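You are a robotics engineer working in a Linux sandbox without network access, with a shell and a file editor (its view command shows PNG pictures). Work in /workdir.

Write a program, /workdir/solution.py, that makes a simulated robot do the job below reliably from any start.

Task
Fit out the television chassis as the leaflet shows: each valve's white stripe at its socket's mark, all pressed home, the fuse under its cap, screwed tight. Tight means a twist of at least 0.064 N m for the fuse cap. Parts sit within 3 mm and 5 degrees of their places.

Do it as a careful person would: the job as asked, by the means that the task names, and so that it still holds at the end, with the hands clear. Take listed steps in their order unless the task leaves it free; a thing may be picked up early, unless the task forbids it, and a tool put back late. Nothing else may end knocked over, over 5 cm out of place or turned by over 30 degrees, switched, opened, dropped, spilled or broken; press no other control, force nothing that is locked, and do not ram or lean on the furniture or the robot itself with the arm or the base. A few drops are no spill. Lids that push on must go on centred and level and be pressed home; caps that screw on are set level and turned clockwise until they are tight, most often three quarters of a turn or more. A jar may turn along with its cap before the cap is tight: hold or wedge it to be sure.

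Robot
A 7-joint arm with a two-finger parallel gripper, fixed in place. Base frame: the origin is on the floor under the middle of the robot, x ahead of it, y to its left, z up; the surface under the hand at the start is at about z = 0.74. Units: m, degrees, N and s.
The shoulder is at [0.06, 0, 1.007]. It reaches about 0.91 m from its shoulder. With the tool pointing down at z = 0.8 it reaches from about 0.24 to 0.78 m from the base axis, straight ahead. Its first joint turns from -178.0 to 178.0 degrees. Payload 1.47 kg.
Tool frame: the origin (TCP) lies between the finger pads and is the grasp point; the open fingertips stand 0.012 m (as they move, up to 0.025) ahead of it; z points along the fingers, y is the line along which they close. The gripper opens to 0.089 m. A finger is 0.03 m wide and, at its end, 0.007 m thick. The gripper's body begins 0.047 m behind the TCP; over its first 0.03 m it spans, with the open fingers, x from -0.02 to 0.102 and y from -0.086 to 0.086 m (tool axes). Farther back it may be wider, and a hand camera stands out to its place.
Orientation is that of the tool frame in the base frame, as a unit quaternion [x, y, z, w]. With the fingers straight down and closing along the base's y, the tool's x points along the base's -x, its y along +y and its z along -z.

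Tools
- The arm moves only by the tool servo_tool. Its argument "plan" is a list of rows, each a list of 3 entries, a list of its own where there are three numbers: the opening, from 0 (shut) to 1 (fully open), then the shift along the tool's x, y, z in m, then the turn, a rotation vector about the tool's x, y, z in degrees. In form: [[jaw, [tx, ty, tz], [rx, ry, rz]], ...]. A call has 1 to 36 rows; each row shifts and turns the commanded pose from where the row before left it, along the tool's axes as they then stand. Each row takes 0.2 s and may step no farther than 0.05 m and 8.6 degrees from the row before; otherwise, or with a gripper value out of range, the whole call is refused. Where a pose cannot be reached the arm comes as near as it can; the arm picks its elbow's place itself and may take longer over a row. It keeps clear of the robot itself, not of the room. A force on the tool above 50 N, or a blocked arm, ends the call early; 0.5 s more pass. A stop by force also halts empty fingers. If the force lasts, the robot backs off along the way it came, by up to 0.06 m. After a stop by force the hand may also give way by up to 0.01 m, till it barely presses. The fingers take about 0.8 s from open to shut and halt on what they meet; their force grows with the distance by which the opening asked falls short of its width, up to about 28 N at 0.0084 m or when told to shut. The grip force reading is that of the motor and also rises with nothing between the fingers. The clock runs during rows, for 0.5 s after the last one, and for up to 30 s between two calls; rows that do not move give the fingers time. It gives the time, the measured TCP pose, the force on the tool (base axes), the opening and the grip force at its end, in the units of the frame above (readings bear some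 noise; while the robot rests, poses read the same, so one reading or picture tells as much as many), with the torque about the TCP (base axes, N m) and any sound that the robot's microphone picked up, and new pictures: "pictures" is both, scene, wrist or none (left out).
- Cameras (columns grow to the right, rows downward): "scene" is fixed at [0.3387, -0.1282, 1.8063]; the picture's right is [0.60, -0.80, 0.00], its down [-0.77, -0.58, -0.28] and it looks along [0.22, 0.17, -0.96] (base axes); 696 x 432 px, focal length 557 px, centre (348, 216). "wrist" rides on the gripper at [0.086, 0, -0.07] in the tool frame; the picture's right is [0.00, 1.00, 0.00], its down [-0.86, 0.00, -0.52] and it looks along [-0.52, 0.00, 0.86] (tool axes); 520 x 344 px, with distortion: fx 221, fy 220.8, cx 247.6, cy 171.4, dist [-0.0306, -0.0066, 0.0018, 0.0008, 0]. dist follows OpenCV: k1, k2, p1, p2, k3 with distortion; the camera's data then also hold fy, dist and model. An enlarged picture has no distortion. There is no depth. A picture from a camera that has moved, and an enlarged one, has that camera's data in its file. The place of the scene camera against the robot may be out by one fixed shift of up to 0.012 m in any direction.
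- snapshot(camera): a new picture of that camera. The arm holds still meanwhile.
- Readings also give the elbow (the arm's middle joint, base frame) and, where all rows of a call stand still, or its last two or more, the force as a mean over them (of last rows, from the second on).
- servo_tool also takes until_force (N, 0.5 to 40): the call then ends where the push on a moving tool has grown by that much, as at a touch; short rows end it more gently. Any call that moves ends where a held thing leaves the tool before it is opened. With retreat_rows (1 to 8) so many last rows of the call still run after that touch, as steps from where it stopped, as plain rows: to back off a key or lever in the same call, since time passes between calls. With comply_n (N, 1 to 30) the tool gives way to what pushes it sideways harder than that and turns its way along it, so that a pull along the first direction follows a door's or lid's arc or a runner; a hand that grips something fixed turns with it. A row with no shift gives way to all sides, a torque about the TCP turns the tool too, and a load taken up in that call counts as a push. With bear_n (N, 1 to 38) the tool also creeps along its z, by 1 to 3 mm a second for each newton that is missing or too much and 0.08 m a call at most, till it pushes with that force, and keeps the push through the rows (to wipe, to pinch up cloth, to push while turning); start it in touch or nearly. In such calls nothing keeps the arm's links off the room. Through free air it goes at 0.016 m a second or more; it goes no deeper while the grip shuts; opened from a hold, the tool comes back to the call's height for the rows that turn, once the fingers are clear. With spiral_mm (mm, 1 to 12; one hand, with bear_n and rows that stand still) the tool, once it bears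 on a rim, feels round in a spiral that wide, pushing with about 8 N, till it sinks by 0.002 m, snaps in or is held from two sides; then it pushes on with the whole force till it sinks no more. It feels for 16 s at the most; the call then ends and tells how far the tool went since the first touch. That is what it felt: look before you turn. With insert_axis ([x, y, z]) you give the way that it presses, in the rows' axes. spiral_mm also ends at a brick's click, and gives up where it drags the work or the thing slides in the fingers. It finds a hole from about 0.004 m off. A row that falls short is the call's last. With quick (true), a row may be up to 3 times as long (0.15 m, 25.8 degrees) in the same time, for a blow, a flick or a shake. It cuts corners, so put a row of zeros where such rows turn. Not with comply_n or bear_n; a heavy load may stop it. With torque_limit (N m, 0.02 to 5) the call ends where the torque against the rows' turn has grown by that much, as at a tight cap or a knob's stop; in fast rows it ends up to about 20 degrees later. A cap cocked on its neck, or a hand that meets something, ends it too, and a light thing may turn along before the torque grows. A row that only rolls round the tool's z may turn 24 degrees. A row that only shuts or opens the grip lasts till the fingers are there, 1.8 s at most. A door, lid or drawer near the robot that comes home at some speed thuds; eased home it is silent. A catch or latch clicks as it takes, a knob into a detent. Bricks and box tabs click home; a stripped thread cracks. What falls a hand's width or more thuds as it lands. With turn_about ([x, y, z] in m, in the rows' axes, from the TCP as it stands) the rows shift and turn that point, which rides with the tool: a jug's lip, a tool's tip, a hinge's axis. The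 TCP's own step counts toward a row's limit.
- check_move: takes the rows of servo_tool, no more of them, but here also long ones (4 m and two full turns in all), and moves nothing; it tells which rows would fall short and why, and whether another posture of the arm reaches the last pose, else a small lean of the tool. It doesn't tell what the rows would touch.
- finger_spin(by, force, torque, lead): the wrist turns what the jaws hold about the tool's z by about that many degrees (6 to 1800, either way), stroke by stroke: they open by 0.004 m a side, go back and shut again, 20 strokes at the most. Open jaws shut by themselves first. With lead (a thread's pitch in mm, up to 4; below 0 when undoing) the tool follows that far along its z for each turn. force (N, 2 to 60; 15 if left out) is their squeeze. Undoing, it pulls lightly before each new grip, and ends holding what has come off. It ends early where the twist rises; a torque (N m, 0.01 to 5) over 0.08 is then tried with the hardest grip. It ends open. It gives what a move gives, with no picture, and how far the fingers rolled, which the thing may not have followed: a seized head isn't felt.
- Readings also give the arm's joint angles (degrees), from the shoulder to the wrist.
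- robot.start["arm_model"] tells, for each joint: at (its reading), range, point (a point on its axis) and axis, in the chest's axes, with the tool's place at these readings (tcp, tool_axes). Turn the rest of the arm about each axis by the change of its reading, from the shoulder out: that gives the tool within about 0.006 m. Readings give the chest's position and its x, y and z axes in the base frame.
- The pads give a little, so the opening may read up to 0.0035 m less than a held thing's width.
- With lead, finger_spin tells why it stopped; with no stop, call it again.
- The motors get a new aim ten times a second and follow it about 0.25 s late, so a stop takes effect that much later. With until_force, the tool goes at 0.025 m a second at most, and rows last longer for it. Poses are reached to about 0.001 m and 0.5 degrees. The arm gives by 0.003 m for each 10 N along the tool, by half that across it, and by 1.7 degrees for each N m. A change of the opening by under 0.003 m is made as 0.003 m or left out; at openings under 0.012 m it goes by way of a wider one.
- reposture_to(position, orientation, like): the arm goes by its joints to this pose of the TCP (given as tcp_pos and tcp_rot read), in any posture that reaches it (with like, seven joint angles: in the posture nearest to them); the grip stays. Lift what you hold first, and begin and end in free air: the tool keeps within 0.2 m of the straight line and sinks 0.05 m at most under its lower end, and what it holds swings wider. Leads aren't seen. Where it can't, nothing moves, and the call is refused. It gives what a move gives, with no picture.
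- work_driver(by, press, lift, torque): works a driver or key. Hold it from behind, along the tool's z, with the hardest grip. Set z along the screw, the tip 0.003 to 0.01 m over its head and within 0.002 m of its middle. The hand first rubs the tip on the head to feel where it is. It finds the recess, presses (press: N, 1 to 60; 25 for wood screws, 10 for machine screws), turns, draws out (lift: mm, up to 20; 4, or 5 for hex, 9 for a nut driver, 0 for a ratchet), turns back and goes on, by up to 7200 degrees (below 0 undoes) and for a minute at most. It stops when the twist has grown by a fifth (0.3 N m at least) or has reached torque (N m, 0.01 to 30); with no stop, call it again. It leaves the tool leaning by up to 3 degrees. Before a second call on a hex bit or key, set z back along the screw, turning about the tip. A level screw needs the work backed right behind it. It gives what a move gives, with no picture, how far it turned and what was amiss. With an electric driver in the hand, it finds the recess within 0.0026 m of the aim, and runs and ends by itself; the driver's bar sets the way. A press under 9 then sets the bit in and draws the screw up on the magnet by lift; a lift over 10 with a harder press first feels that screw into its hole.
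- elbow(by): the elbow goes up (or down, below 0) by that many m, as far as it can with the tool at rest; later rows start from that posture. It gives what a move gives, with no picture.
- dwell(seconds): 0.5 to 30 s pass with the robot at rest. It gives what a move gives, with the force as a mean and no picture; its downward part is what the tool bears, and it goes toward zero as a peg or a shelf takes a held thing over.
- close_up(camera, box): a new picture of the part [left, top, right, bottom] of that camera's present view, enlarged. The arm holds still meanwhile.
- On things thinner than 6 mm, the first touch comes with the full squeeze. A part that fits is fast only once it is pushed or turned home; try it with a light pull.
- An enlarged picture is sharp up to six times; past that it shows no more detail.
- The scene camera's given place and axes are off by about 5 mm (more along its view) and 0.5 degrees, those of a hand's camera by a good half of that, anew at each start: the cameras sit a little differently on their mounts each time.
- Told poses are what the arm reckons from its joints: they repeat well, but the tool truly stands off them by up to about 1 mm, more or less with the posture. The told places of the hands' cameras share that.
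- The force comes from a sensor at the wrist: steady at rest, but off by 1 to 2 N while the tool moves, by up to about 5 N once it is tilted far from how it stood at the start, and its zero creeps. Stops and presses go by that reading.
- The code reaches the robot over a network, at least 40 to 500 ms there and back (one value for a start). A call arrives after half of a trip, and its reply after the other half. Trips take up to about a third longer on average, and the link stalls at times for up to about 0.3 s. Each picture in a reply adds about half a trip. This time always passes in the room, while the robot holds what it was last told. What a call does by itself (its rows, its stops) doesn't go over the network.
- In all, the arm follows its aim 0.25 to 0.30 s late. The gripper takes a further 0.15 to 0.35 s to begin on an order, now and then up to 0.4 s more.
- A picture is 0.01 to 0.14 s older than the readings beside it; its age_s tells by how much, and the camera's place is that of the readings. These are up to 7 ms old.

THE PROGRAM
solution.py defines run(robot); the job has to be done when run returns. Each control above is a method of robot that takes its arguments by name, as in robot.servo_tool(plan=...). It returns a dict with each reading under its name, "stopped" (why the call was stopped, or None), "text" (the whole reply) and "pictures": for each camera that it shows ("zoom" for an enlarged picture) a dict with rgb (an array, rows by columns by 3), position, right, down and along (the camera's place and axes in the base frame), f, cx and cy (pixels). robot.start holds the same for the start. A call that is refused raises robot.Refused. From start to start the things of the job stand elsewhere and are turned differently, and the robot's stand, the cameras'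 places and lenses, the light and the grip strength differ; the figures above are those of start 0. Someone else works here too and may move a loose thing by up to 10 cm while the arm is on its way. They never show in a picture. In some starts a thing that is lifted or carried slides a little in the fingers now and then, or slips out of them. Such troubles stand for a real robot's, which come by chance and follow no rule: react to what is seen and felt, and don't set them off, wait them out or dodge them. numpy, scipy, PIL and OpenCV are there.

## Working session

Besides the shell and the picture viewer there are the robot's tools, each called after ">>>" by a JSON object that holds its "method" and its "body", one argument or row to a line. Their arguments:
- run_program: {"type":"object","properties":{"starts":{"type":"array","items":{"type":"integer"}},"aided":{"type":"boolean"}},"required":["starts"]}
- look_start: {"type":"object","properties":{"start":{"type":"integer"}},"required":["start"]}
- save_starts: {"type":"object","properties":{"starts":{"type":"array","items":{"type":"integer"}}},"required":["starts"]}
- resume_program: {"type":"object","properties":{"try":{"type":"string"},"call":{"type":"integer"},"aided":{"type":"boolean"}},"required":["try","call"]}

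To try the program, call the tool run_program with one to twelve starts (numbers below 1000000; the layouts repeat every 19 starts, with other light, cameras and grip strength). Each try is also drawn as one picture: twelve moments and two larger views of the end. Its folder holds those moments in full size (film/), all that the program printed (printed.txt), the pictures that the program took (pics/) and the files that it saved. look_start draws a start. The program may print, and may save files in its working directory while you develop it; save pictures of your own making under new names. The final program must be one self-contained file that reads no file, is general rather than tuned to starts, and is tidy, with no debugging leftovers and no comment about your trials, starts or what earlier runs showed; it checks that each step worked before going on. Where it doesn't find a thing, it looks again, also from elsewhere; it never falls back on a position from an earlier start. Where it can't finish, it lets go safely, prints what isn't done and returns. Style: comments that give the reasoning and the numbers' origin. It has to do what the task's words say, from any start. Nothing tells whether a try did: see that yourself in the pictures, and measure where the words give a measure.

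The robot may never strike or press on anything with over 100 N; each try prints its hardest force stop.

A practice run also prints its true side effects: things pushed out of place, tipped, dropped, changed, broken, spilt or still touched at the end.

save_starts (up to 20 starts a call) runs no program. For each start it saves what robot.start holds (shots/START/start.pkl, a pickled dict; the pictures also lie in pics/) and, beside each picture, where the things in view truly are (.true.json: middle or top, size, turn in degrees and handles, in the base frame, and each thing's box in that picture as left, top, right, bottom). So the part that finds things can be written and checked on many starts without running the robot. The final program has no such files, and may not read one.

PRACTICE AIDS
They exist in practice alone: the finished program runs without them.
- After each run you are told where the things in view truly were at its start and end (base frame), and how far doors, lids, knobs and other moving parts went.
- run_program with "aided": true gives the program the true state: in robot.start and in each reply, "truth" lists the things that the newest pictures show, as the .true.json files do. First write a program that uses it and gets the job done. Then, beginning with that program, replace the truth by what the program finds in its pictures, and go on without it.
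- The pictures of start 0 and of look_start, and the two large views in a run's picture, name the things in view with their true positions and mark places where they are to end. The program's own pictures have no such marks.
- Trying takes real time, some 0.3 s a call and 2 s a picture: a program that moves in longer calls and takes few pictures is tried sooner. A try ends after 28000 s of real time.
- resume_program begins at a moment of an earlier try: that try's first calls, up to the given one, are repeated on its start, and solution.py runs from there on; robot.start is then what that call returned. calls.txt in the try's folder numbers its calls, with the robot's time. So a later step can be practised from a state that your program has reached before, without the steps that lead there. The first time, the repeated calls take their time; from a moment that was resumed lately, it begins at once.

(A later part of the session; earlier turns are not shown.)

```bash
cd /workdir && ls && wc -l src/*.py && cat build.sh && cat src/10_head.py src/20_model.py
```

```text
build.sh
dev
pics
runs
shots
solution.py
src
start0
   193 src/10_head.py
   303 src/20_model.py
   320 src/30_vision.py
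   342 src/40_bench.py
   195 src/50_space.py
   339 src/60_plan.py
   137 src/70_arm.py
   155 src/75_scout.py
   291 src/80_job.py
  2275 total
#!/bin/sh
# dev/sol.py = the plain program; solution.py = with the development trace unless "final" is given
cd /workdir; cat src/*.py > dev/sol.py
if [ "$1" = final ]; then cp dev/sol.py solution.py; else cat dev/sol.py dev/trace.py > solution.py; fi
"""Fit out the television chassis in the order of its leaflet.

The program keeps a model of the bench: every fixture and part is a rigid shape with a pose.
Poses come from the wrist camera alone, by fitting the shapes' edges to several pictures.
Grasps and paths are checked against that model. Each part is looked at, picked up, looked at
in the hand, pressed home by force readings, and looked at again. A part that cannot go
straight to its place is first set down in a better pose.

Lengths are in metres and angles in degrees, except in the shape tables, which are in mm.
"""
import copy
import functools
import itertools

import cv2
import numpy as np
from scipy.ndimage import binary_dilation
from scipy.spatial.transform import Rotation

MM = 1e-3
X, Y, Z = np.eye(3)


class Trouble(Exception):
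    """A step did not work. The caller lets go safely, looks again and tries anew."""


# ---------------------------------------------------------------------------------------------
# Geometry
# ---------------------------------------------------------------------------------------------

def norm(v):
    return np.linalg.norm(v, axis=-1)


def unit(v):
    v = np.asarray(v, float)
    return v / np.maximum(norm(v), 1e-12)[..., None]


def dot(a, b):
    return np.einsum("...i,...i->...", a, b)


def cross(a, b):
    """Like np.cross, but several times faster on small arrays."""
    a, b = np.asarray(a), np.asarray(b)
    return a[..., [1, 2, 0]] * b[..., [2, 0, 1]] - a[..., [2, 0, 1]] * b[..., [1, 2, 0]]


def rotation(vector):
    """Rotation matrices of rotation vectors (radians)."""
    vector = np.asarray(vector, float)
    return Rotation.from_rotvec(vector.reshape(-1, 3)).as_matrix().reshape(vector.shape + (3,))


def rotation_vector(R):
    return Rotation.from_matrix(R.reshape(-1, 3, 3)).as_rotvec().reshape(R.shape[:-1])


def turn(axis, degrees):
    return rotation(np.radians(degrees)[..., None] * axis)


def swing(a, b):
    """The shortest rotation that takes the direction a to b."""
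    return rotation(unit(cross(a, b)) * np.radians(angle(a, b))[..., None])


def angle(a, b):
    return np.degrees(np.arccos(np.clip(dot(unit(a), unit(b)), -1, 1)))


def azimuth(v):
    return np.degrees(np.arctan2(v[..., 1], v[..., 0]))


def heading(degrees):
    return turn(Z, degrees)[..., 0]


def wrap(degrees):
    return (degrees + 180) % 360 - 180


def grid(*axes):
    """All combinations of the values, one to a row."""
    return np.stack(np.meshgrid(*axes, indexing="ij"), -1).reshape(-1, len(axes))


def pose(R, p):
    """4 x 4 poses from rotations and positions; batches broadcast."""
    R, p = np.asarray(R), np.asarray(p)
    T = np.zeros(np.broadcast_shapes(R.shape[:-2], p.shape[:-1]) + (4, 4))
    T[..., :3, :3], T[..., :3, 3], T[..., 3, 3] = R, p, 1
    return T


def shift(p):
    return pose(np.eye(3), p)


def inverse(T):
    R = np.swapaxes(T[..., :3, :3], -1, -2)
    return pose(R, -(R @ T[..., :3, 3:])[..., 0])


def apply(T, points):
    """Points (n, 3) under poses (..., 4, 4), giving (..., n, 3)."""
    return np.atleast_2d(points) @ np.swapaxes(T[..., :3, :3], -1, -2) + T[..., None, :3, 3]


def nudge(T, move, spin, about):
    """The pose T turned by the rotation vector spin about a point, then moved."""
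    R = rotation(spin)
    return pose(R, about + move - R @ about) @ T


class Solids:
    """A set of boxes and cylinders; each is a pose, three half sizes and a flag for round."""

    def __init__(self, poses, half, round_):
        self.poses = np.reshape(poses, (-1, 4, 4))
        self.half = np.reshape(half, (-1, 3))
        self.round = np.asarray(round_, bool)

    @staticmethod
    def join(sets):
        return Solids(*(np.concatenate(column) for column in
                        zip(*((s.poses, s.half, s.round) for s in sets))))

    def placed(self, T):
        return Solids(T @ self.poses, self.half, self.round)

    def only(self, keep):
        return Solids(self.poses[keep], self.half[keep], self.round[keep])

    def outlines(self):
        """Sixteen points round each solid, whose hull encloses it."""
        octagon = heading(np.arange(22.5, 360, 45)) * 1.08
        ring = np.where(self.round[:, None, None], octagon, np.sign(octagon))
        return apply(self.poses, np.concatenate([ring - Z, ring + Z], 1) * self.half[:, None])

    def skin(self, spacing):
        """Points all over the surfaces."""
        found = []
        for T, half, round_ in zip(self.poses, self.half, self.round):
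            cube = grid(*(np.linspace(-1, 1, int(2 * h / spacing) + 2) for h in half))
            cube = cube[np.abs(cube).max(1) == 1]
            if round_:
                cube[:, :2] = unit(cube[:, :2]) * np.abs(cube[:, :2]).max(1, keepdims=True)
            found.append(apply(T, cube * half))
        return np.concatenate(found)

    def distances(self, points):
        """Signed distance of each point (n, 3) from each solid, as (solids, n)."""
        local = np.abs(apply(inverse(self.poses), points))
        over = local - self.half[:, None]
        over[self.round, :, :2] = (np.hypot(local[self.round, :, 0], local[self.round, :, 1])
                                   - self.half[self.round, :1])[..., None] * [1, 0] - [0, 1]
        outside = np.maximum(over, 0)
        deepest = np.maximum(np.maximum(over[..., 0], over[..., 1]), over[..., 2])
        return np.sqrt(dot(outside, outside)) + np.minimum(deepest, 0)

    def near(self, points, radius):
        return self.only(self.distances(points).min(1) < radius)

    def hide(self, points, eye, own=False):
        """Which points a solid hides from the eye. Solids are shrunk by 1 mm so that they do
        not hide their own faces. A shape's own solids only enclose it, so one that holds the
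        point is looked through."""
        if not len(points) or not len(self.half):
            return np.zeros(len(points), bool)
        half = np.maximum(self.half - MM, 0.2 * MM)[:, None]
        back = inverse(self.poses)
        start = apply(back, points)
        ray = apply(back, eye) - start + 1e-12
        ends = (-half - start) / ray, (half - start) / ray
        enter, leave = np.minimum(*ends).max(-1), np.maximum(*ends).min(-1)
        a, b = dot(ray[..., :2], ray[..., :2]), dot(ray[..., :2], start[..., :2])
        c = dot(start[..., :2], start[..., :2]) - half[..., 0] ** 2
        root = np.sqrt(np.maximum(b * b - a * c, 0))
        enter = np.where(self.round[:, None], np.maximum(enter, (-b - root) / a), enter)
        leave = np.where(self.round[:, None], np.minimum(leave, (-b + root) / a), leave)
        return ((0 < (enter if own else leave)) & (enter < leave) & (enter < 1)).any(0)

    def top(self, points, floor):
        """Height of the highest upright solid over each point, or floor where there is none."""
        local = np.abs(apply(inverse(self.poses), points))
        over = (local[..., :2] <= self.half[:, None, :2]).all(-1)
        return np.where(over, (self.poses[:, 2, 3] + self.half[:, 2])[:, None], floor).max(0)


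# ---------------------------------------------------------------------------------------------
# The kit: colours and shapes
# ---------------------------------------------------------------------------------------------

# Mean and spread of log(red / green), log(blue / green) and log brightness, measured in
# pictures against the chassis's grey and the light nearby, so that cast and shadows drop out.
# Shiny surfaces have several rows, as they mirror lamp, room or mat.
COLOURS = (
    ("table", (0.06, -0.075, 0.05), (0.022, 0.022, 0.15)),
    ("mat", (-0.29, -0.11, -0.65), (0.04, 0.03, 0.25)),
    ("wood", (0.20, -0.22, -0.03), (0.04, 0.05, 0.18)),
    ("chassis", (0.0, 0.0, 0.08), (0.012, 0.015, 0.15)),
    ("metal", (0.0, 0.095, 0.50), (0.025, 0.022, 0.30)),
    ("metal", (0.03, 0.075, 0.12), (0.028, 0.04, 0.18)),
    ("metal", (-0.07, 0.01, -0.35), (0.06, 0.04, 0.20)),
    ("mirror", (0.0, 0.09, -0.46), (0.025, 0.07, 0.20)),
    ("mirror", (-0.03, 0.11, -0.05), (0.02, 0.028, 0.36)),
    ("glass", (0.0, 0.07, -0.69), (0.028, 0.046, 0.37)),
    ("glass", (0.02, -0.04, -0.52), (0.03, 0.05, 0.36)),
    ("black", (0.02, 0.08, -0.85), (0.03, 0.04, 0.35)),
    ("brown", (0.45, -0.22, -0.57), (0.08, 0.11, 0.30)),
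    ("red", (1.0, 0.02, -0.55), (0.18, 0.05, 0.25)),
    ("blue", (-0.29, 0.62, -0.33), (0.07, 0.08, 0.20)),
    ("cream", (0.07, -0.14, 0.33), (0.02, 0.025, 0.20)),
    ("gold", (0.23, -0.52, -0.12), (0.05, 0.09, 0.30)),
    ("white", (0.03, 0.02, 0.35), (0.025, 0.025, 0.20)),
)
COLOUR_NAMES = list(dict.fromkeys(row[0] for row in COLOURS))
GROUNDS = 4  # the first four colours are what parts lie on


class Shape:
    """A rigid shape as the camera and the planner need it. Built in mm, kept in m.

    edges:  point, tangent, the normals of the two faces that meet there, and whether the edge
            is sharp (seen whenever one face is) or smooth (seen only as part of the outline)
    paint:  point, normal, area and colour of patches of the surface
    solids: boxes and cylinders that enclose it
    """
    FACETS = 32  # round things as 32-gons are true to 0.1 mm

    def __init__(self, spacing=4):
        self.spacing = spacing
        self.edges, self.paint = np.zeros((0, 13)), np.zeros((0, 8))
        self.solids = Solids([], [], [])

    def add_edges(self, points, tangent, face, other_face, sharp):
        columns = np.broadcast_arrays(points * MM, tangent, face, other_face)
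        rows = np.concatenate(columns, -1).reshape(-1, 12)
        self.edges = np.r_[self.edges, np.c_[rows, np.full(len(rows), sharp)]]

    def add_paint(self, points, normal, area, colour):
        rows = np.concatenate(np.broadcast_arrays(points * MM, normal), -1).reshape(-1, 6)
        extra = [area / len(rows), COLOUR_NAMES.index(colour)]
        self.paint = np.r_[self.paint, np.c_[rows, np.tile(extra, (len(rows), 1))]]

    def between(self, a, b, spacing):
        count = max(1, round(float(norm(np.subtract(b, a))) / spacing))
        return np.linspace(a, b, 2 * count + 1)[1::2]

    def solid(self, low, high, round_=False):
        low, high = np.array(low) * MM, np.array(high) * MM
        self.solids = Solids.join([self.solids,
                                   Solids(shift((low + high) / 2), abs(high - low) / 2, [round_])])
        return self

    def rod(self, radius, bottom, top, at=(0, 0)):
        return self.solid((at[0] - radius, at[1] - radius, bottom),
                          (at[0] + radius, at[1] + radius, top), True)

    def lathe(self, *profile, at=(0, 0)):
        """A surface of revolution. The profile runs outward and upward; each entry is radius,
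        height, whether that ring is sharp, and the colour from there to the next ring."""
        def revolve(r, z, count, phase=0.0):
            return heading((np.arange(count) + phase) * 360 / count) * r + z * Z

        centre = np.array([*at, 0])
        rings = np.array([entry[:2] for entry in profile], float)
        slopes = unit(np.diff(rings, axis=0))
        normals = np.c_[slopes[:, 1], -slopes[:, 0]]
        for k, (r, z, sharp, colour) in enumerate(profile):
            count = int(np.clip(2 * np.pi * r / 2.5, 12, self.FACETS))
            if r > 0 and sharp is not None:
                sides = normals[max(k - 1, 0)], normals[min(k, len(normals) - 1)]
                self.add_edges(centre + revolve(r, z, count), cross(Z, revolve(1, 0, count)),
                               revolve(*sides[0], count), revolve(*sides[1], count), sharp)
            if k == len(normals):
                break
            length = norm(rings[k + 1] - rings[k])
            if abs(slopes[k, 1]) > 0.3 and length > 2.5:
                for r, z in self.between(rings[k], rings[k + 1], self.spacing):
                    self.add_edges(centre + revolve(r, z, self.FACETS),
                                   revolve(*slopes[k], self.FACETS),
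                                   revolve(*normals[k], self.FACETS, -0.5),
                                   revolve(*normals[k], self.FACETS, 0.5), False)
            if colour:
                bands = self.between(rings[k], rings[k + 1], 2 * self.spacing)
                for n, (r, z) in enumerate(bands):
                    count = 10 if r > 6 else 5
                    self.add_paint(centre + revolve(r, z, count, n / 2),
                                   revolve(*normals[k], count, n / 2),
                                   2 * np.pi * r * length / len(bands), colour)
        return self

    def ring(self, radius, height, at=(0, 0)):
        """A circle drawn on a face that looks up."""
        return self.lathe((radius, height, True, None), (0, height, None, None), at=at)

    def label(self, low, high, height):
        """A rectangle drawn on a face that looks up."""
        corners = [np.array([x, y, height]) for x, y in
                   (low, (high[0], low[1]), high, (low[0], high[1]))]
        for a, b in zip(corners, corners[1:] + corners[:1]):
            self.add_edges(self.between(a, b, 2), unit(b - a), Z, Z, True)
        return self

    def box(self, low, high, colour=None, bevel=0.0, sharp=True):
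        """A box; the outline of a bevelled one lies a little inside its corners."""
        centre, half = np.add(low, high) / 2, np.subtract(high, low) / 2
        for along, u, v in ((X, Y, Z), (Y, Z, X), (Z, X, Y)):
            for a, b in itertools.product((u, -u), (v, -v)):
                middle, reach = centre + (a + b) * (half - 0.2 * bevel), along * (half - bevel)
                self.add_edges(self.between(middle - reach, middle + reach, self.spacing),
                               along, a, b, sharp)
            spots = [self.between(-w * half, w * half, 2 * self.spacing) for w in (u, v)]
            for face in (along, -along) if colour else ():
                self.add_paint(centre + face * half + spots[0][:, None] + spots[1], face,
                               4 * (u @ half) * (v @ half), colour)
        return self.solid(low, high)


def valve(base, radius, shoulder, top):
    """A valve; height 0 is the underside of its base, below which the spigot reaches 12 mm."""
    glass = [(13.5, 21, None, "glass"), (radius, 28, False, "glass")] if radius > 15 else \
        [(radius, 21, None, "glass")]
    return (Shape()
            .lathe((0, 0, None, None), (14.3, 0, True, base), (14.3, 20, True, None),
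                   (13.5, 21, None, None))
            .lathe(*glass, (radius - 0.2, shoulder, False, "mirror"),
                   (0.82 * radius, top - 3.4, False, "mirror"),
                   (0.4 * radius, top, False, "mirror"), (0, top, None, None))
            .rod(4, -12, 0).rod(14.5, 0, 21).rod(radius, 25 if radius > 15 else 21, top - 3)
            .rod(0.8 * radius, top - 3, top))


def cup(colour, radius, height, chamfer, bore, hole=0):
    """A cap or can, open below, perhaps with a hole in its top."""
    return (Shape(min(4, height / 6))
            .lathe((0, 0, None, None), (bore, 0, True, colour), (radius, 0, True, colour),
                   (radius, height - chamfer, False, colour),
                   (radius - chamfer, height, True, colour), (hole, height, True, None))
            .rod(radius, 0, height))


def selector():
    shape = Shape(3).box((-7, -14, 0), (7, 14, 20), "blue", 2, False)
    for pin in ((0, -8), (0, 8)):
        shape.rod(2, -10, 0, pin).lathe((0, -10, None, None), (1.2, -10, False, None),
                                        (2, -8.8, False, "gold"), (2, 0, None, None), at=pin)
    return shape


class Kind:
    """A kind of part.

    span:    heights on its axis between which the fingers may hold it
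    width:   what the closed fingers then measure
    mouth:   how far above its pressed place it would land on the rim of its seat
    push:    the force that seats it (N): a fifth or more above that at which it snaps in
    ring:    radius and height of a circle that shows on one end only, if colours do not tell
    """

    def __init__(self, name, shape, count, span, width, mouth, push, ring=None):
        self.name, self.shape, self.count, self.push = name, shape, count, push
        self.ring = ring and Shape().lathe(
            *[(ring[0], ring[1], True, None), (0, ring[1], None, None)] if ring[1] else
            [(0, 0, None, None), (ring[0], 0, True, None)])
        self.span, self.width, self.mouth = np.array(span) * MM, width * MM, mouth * MM
        solids = shape.solids
        self.bottom = (solids.poses[:, 2, 3] - solids.half[:, 2]).min()
        self.top = (solids.poses[:, 2, 3] + solids.half[:, 2]).max()
        self.middle = (self.bottom + self.top) / 2 * Z
        self.size = np.hypot((self.top - self.bottom) / 2, solids.half[:, :2].max())


# Sizes are measured in close-ups; heights of seats and snap forces by touch.
TALL = Kind("tall valve", valve("brown", 14.5, 68, 77), 2, (2, 68), 29, 12, 27)
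SHORT = Kind("short valve", valve("black", 13.5, 46, 55), 4, (2, 46), 28.5, 12, 27)
FAT = Kind("fat valve", valve("red", 19, 68, 77.5).rod(4, 77, 86).lathe(
    (4, 78, None, "white"), (4, 85, False, "white"), (3.2, 86, True, "white"),
    (0, 86, None, None)), 1, (28, 68), 38, 12, 27)
CAN = Kind("screening can", cup("metal", 18.7, 73, 1.6, 18, hole=7.8), 4, (2, 71), 38, 11, 15,
           (7.8, 73))
TOP_CAP = Kind("top cap", cup("white", 9, 16, 1.2, 5.2), 1, (0, 14.5), 18, 9.3, 15, (5.2, 0))
FUSE_CAP = Kind("fuse cap", cup("red", 10.9, 22, 0.7, 8.2), 1, (0, 20.5), 22, 4.5, 3, (8.2, 0))
KNOB = Kind("knob", Shape(3).lathe(
    (0, 0, None, None), (3.5, 0, True, "cream"), (15, 0, True, "cream"),
    (15, 16, False, "cream"), (14.2, 17, True, "cream"), (7, 19.5, True, "gold"),
    (0, 19.5, None, None)).rod(15, 0, 17).rod(10, 17, 19), 2, (0, 16), 30, 14, 22, (7, 19.5))
FUSE = Kind("fuse", Shape(2).lathe(
    (0, 0, None, "white"), (3.15, 0, True, None), (3.15, 6, None, "white"), (3.15, 26, None, None),
    (3.15, 32, True, "white"), (0, 32, None, None)).rod(3.15, 0, 32), 1, (0, 32), 6.3, 22, 4)
SELECTOR = Kind("voltage selector", selector(), 1, (1.5, 18.5), 28, 10, 22)
VALVES = (TALL, FAT, SHORT)
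KINDS = (*VALVES, CAN, TOP_CAP, FUSE_CAP, KNOB, FUSE, SELECTOR)

# The chassis's frame: the middle of its top, x toward the back row, so that the marks lie
# toward -x of their sockets. Seats are (x, y, height of the seated part's underside).
SEATS = {
    TALL: [(66, -145, 12), (66, -79, 12)],
    FAT: [(66, 7, 12)],
    SHORT: [(-2, y, 12) for y in (-145, -79, -11, 57)],
    CAN: [(-2, y, 1.5) for y in (-145, -79, -11, 57)],
    TOP_CAP: [(66, 7, 88.9)],
    SELECTOR: [(-66, 57, 11)],
    FUSE: [(-55, 132, 1)],
    FUSE_CAP: [(-55, 132, 15.3)],
    KNOB: [(-66, -138, 3.5), (-66, -63, 3.5)],
}
THREAD = 3.5 * MM  # how far the fuse cap sinks from its first touch till it is tight
CHASSIS_HEIGHT, MAT_HEIGHT, WOOD_HEIGHT = 37 * MM, 8 * MM, 14 * MM
RACK_HOLES = grid((-95, -31, 33, 97), (-35, 35), [0])
RACK_LEDGES = grid((-63, 1, 65), (-45, 45), [0])  # free flat places near an edge
CHASSIS_LEDGES = [(-76, -100, 0), (-76, -20, 0), (-76, 10, 0), (-76, 97, 0), (-35, -150, 0)]
FUSE_HOLES = grid((-31, 31), [0], [-14])  # the block has one; which end is not known beforehand


def chassis_shape():
    shape = Shape(15).box((-95, -167, -37), (95, 167, 0), bevel=2.5, sharp=False)
    shape.box((35, 82, 0), (75, 157, 57.5)).solid((20, 97, 0), (90, 142, 50))  # transformer
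    shape.spacing = 4
    for kind, colour in ((TALL, "brown"), (FAT, "red"), (SHORT, "black")):
        for x, y, _ in SEATS[kind]:
            shape.rod(16, 0, 12, (x, y)).lathe(
                (16.1, 0, True, colour), (16.1, 11, False, None), (15, 12, None, colour),
                (5.5, 12, None, None), at=(x, y))
            shape.label((x - 15, y - 1.7), (x - 10.6, y + 1.7), 12.2)
            shape.label((x - 27.5, y - 1.6), (x - 19.4, y + 1.6), 0.2)
    x, y, _ = SEATS[SELECTOR][0]
    shape.box((x - 11, y - 18, 0), (x + 11, y + 18, 11))
    shape.ring(2.3, 11, (x, y - 8)).ring(2.3, 11, (x, y + 8))
    at = SEATS[FUSE][0][:2]
    shape.rod(11, 0, 17, at).rod(7.3, 17, 23, at).ring(3.55, 20.8, at).lathe(
        (11, 0, True, "black"), (11, 15.8, False, "black"), (7.3, 15.8, None, None), at=at)
    for x, y, _ in SEATS[KNOB]:
        shape.rod(8, 0, 3, (x, y)).rod(3, 3, 17, (x, y)).lathe(
            (3, 4, None, None), (3, 14, None, None), at=(x, y))
    for x, y in grid((-88, -40, 32), (-158, -110, -45, 25, 85)):
        shape.add_paint(np.array([x, y, 0]), Z, 800, "chassis")
    return shape


def rack_shape():
    shape = Shape(10).box((-125, -65, -14), (125, 65, 0))
    for hole in RACK_HOLES:
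        shape.ring(10.25, 0, hole[:2])
    return shape


CHASSIS, RACK = chassis_shape(), rack_shape()
MAT = Shape(20).box((-135, -365, -8), (135, 365, 0))
BLOCK = Shape(6).box((-50, -23, -14), (50, 23, 0))
TABLE = Shape().solid((-450, -1200, -100), (800, 1200, 0))
# The leaflet is an A3 board on a wedge. Its frame: the middle of its lower edge, x up along the board.
LEAFLET = Shape(15).box((0, -210, -3), (300, 210, 0)).solid((0, -210, -250), (300, 210, 0))
LEAFLET_SLOPE = 60
LEAFLET_CORNERS = np.array([(x, y, z) for x, z in ((0, 0), (300, 0), (95, -165))
                            for y in (-212, 212)]) * MM


class Body:
    """A shape at a pose. For a part, kind is set, and seat once it has been put there."""

    def __init__(self, shape, T, kind=None):
        self.shape, self.T, self.kind = shape, T, kind
        self.seat, self.rating, self.views, self.keyed = None, 0, [], False

    @property
    def axis(self):
        return self.T[:3, 2]

    @property
    def middle(self):
        return apply(self.T, self.kind.middle if self.kind else np.zeros(3))[0]

    @property
    def solids(self):
        return self.shape.solids.placed(self.T)

    def flipped(self):
        """The same part with its ends exchanged."""
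        centre = np.average(self.shape.paint[:, 2], weights=self.shape.paint[:, 6])
        return part_at(self.kind, self.T @ pose(turn(Y, 180), 2 * centre * Z))


def part_at(kind, T):
    return Body(kind.shape, T, kind)


def solids_of(bodies):
    return Solids.join([TABLE.solids.only([])] + [body.solids for body in bodies])
```

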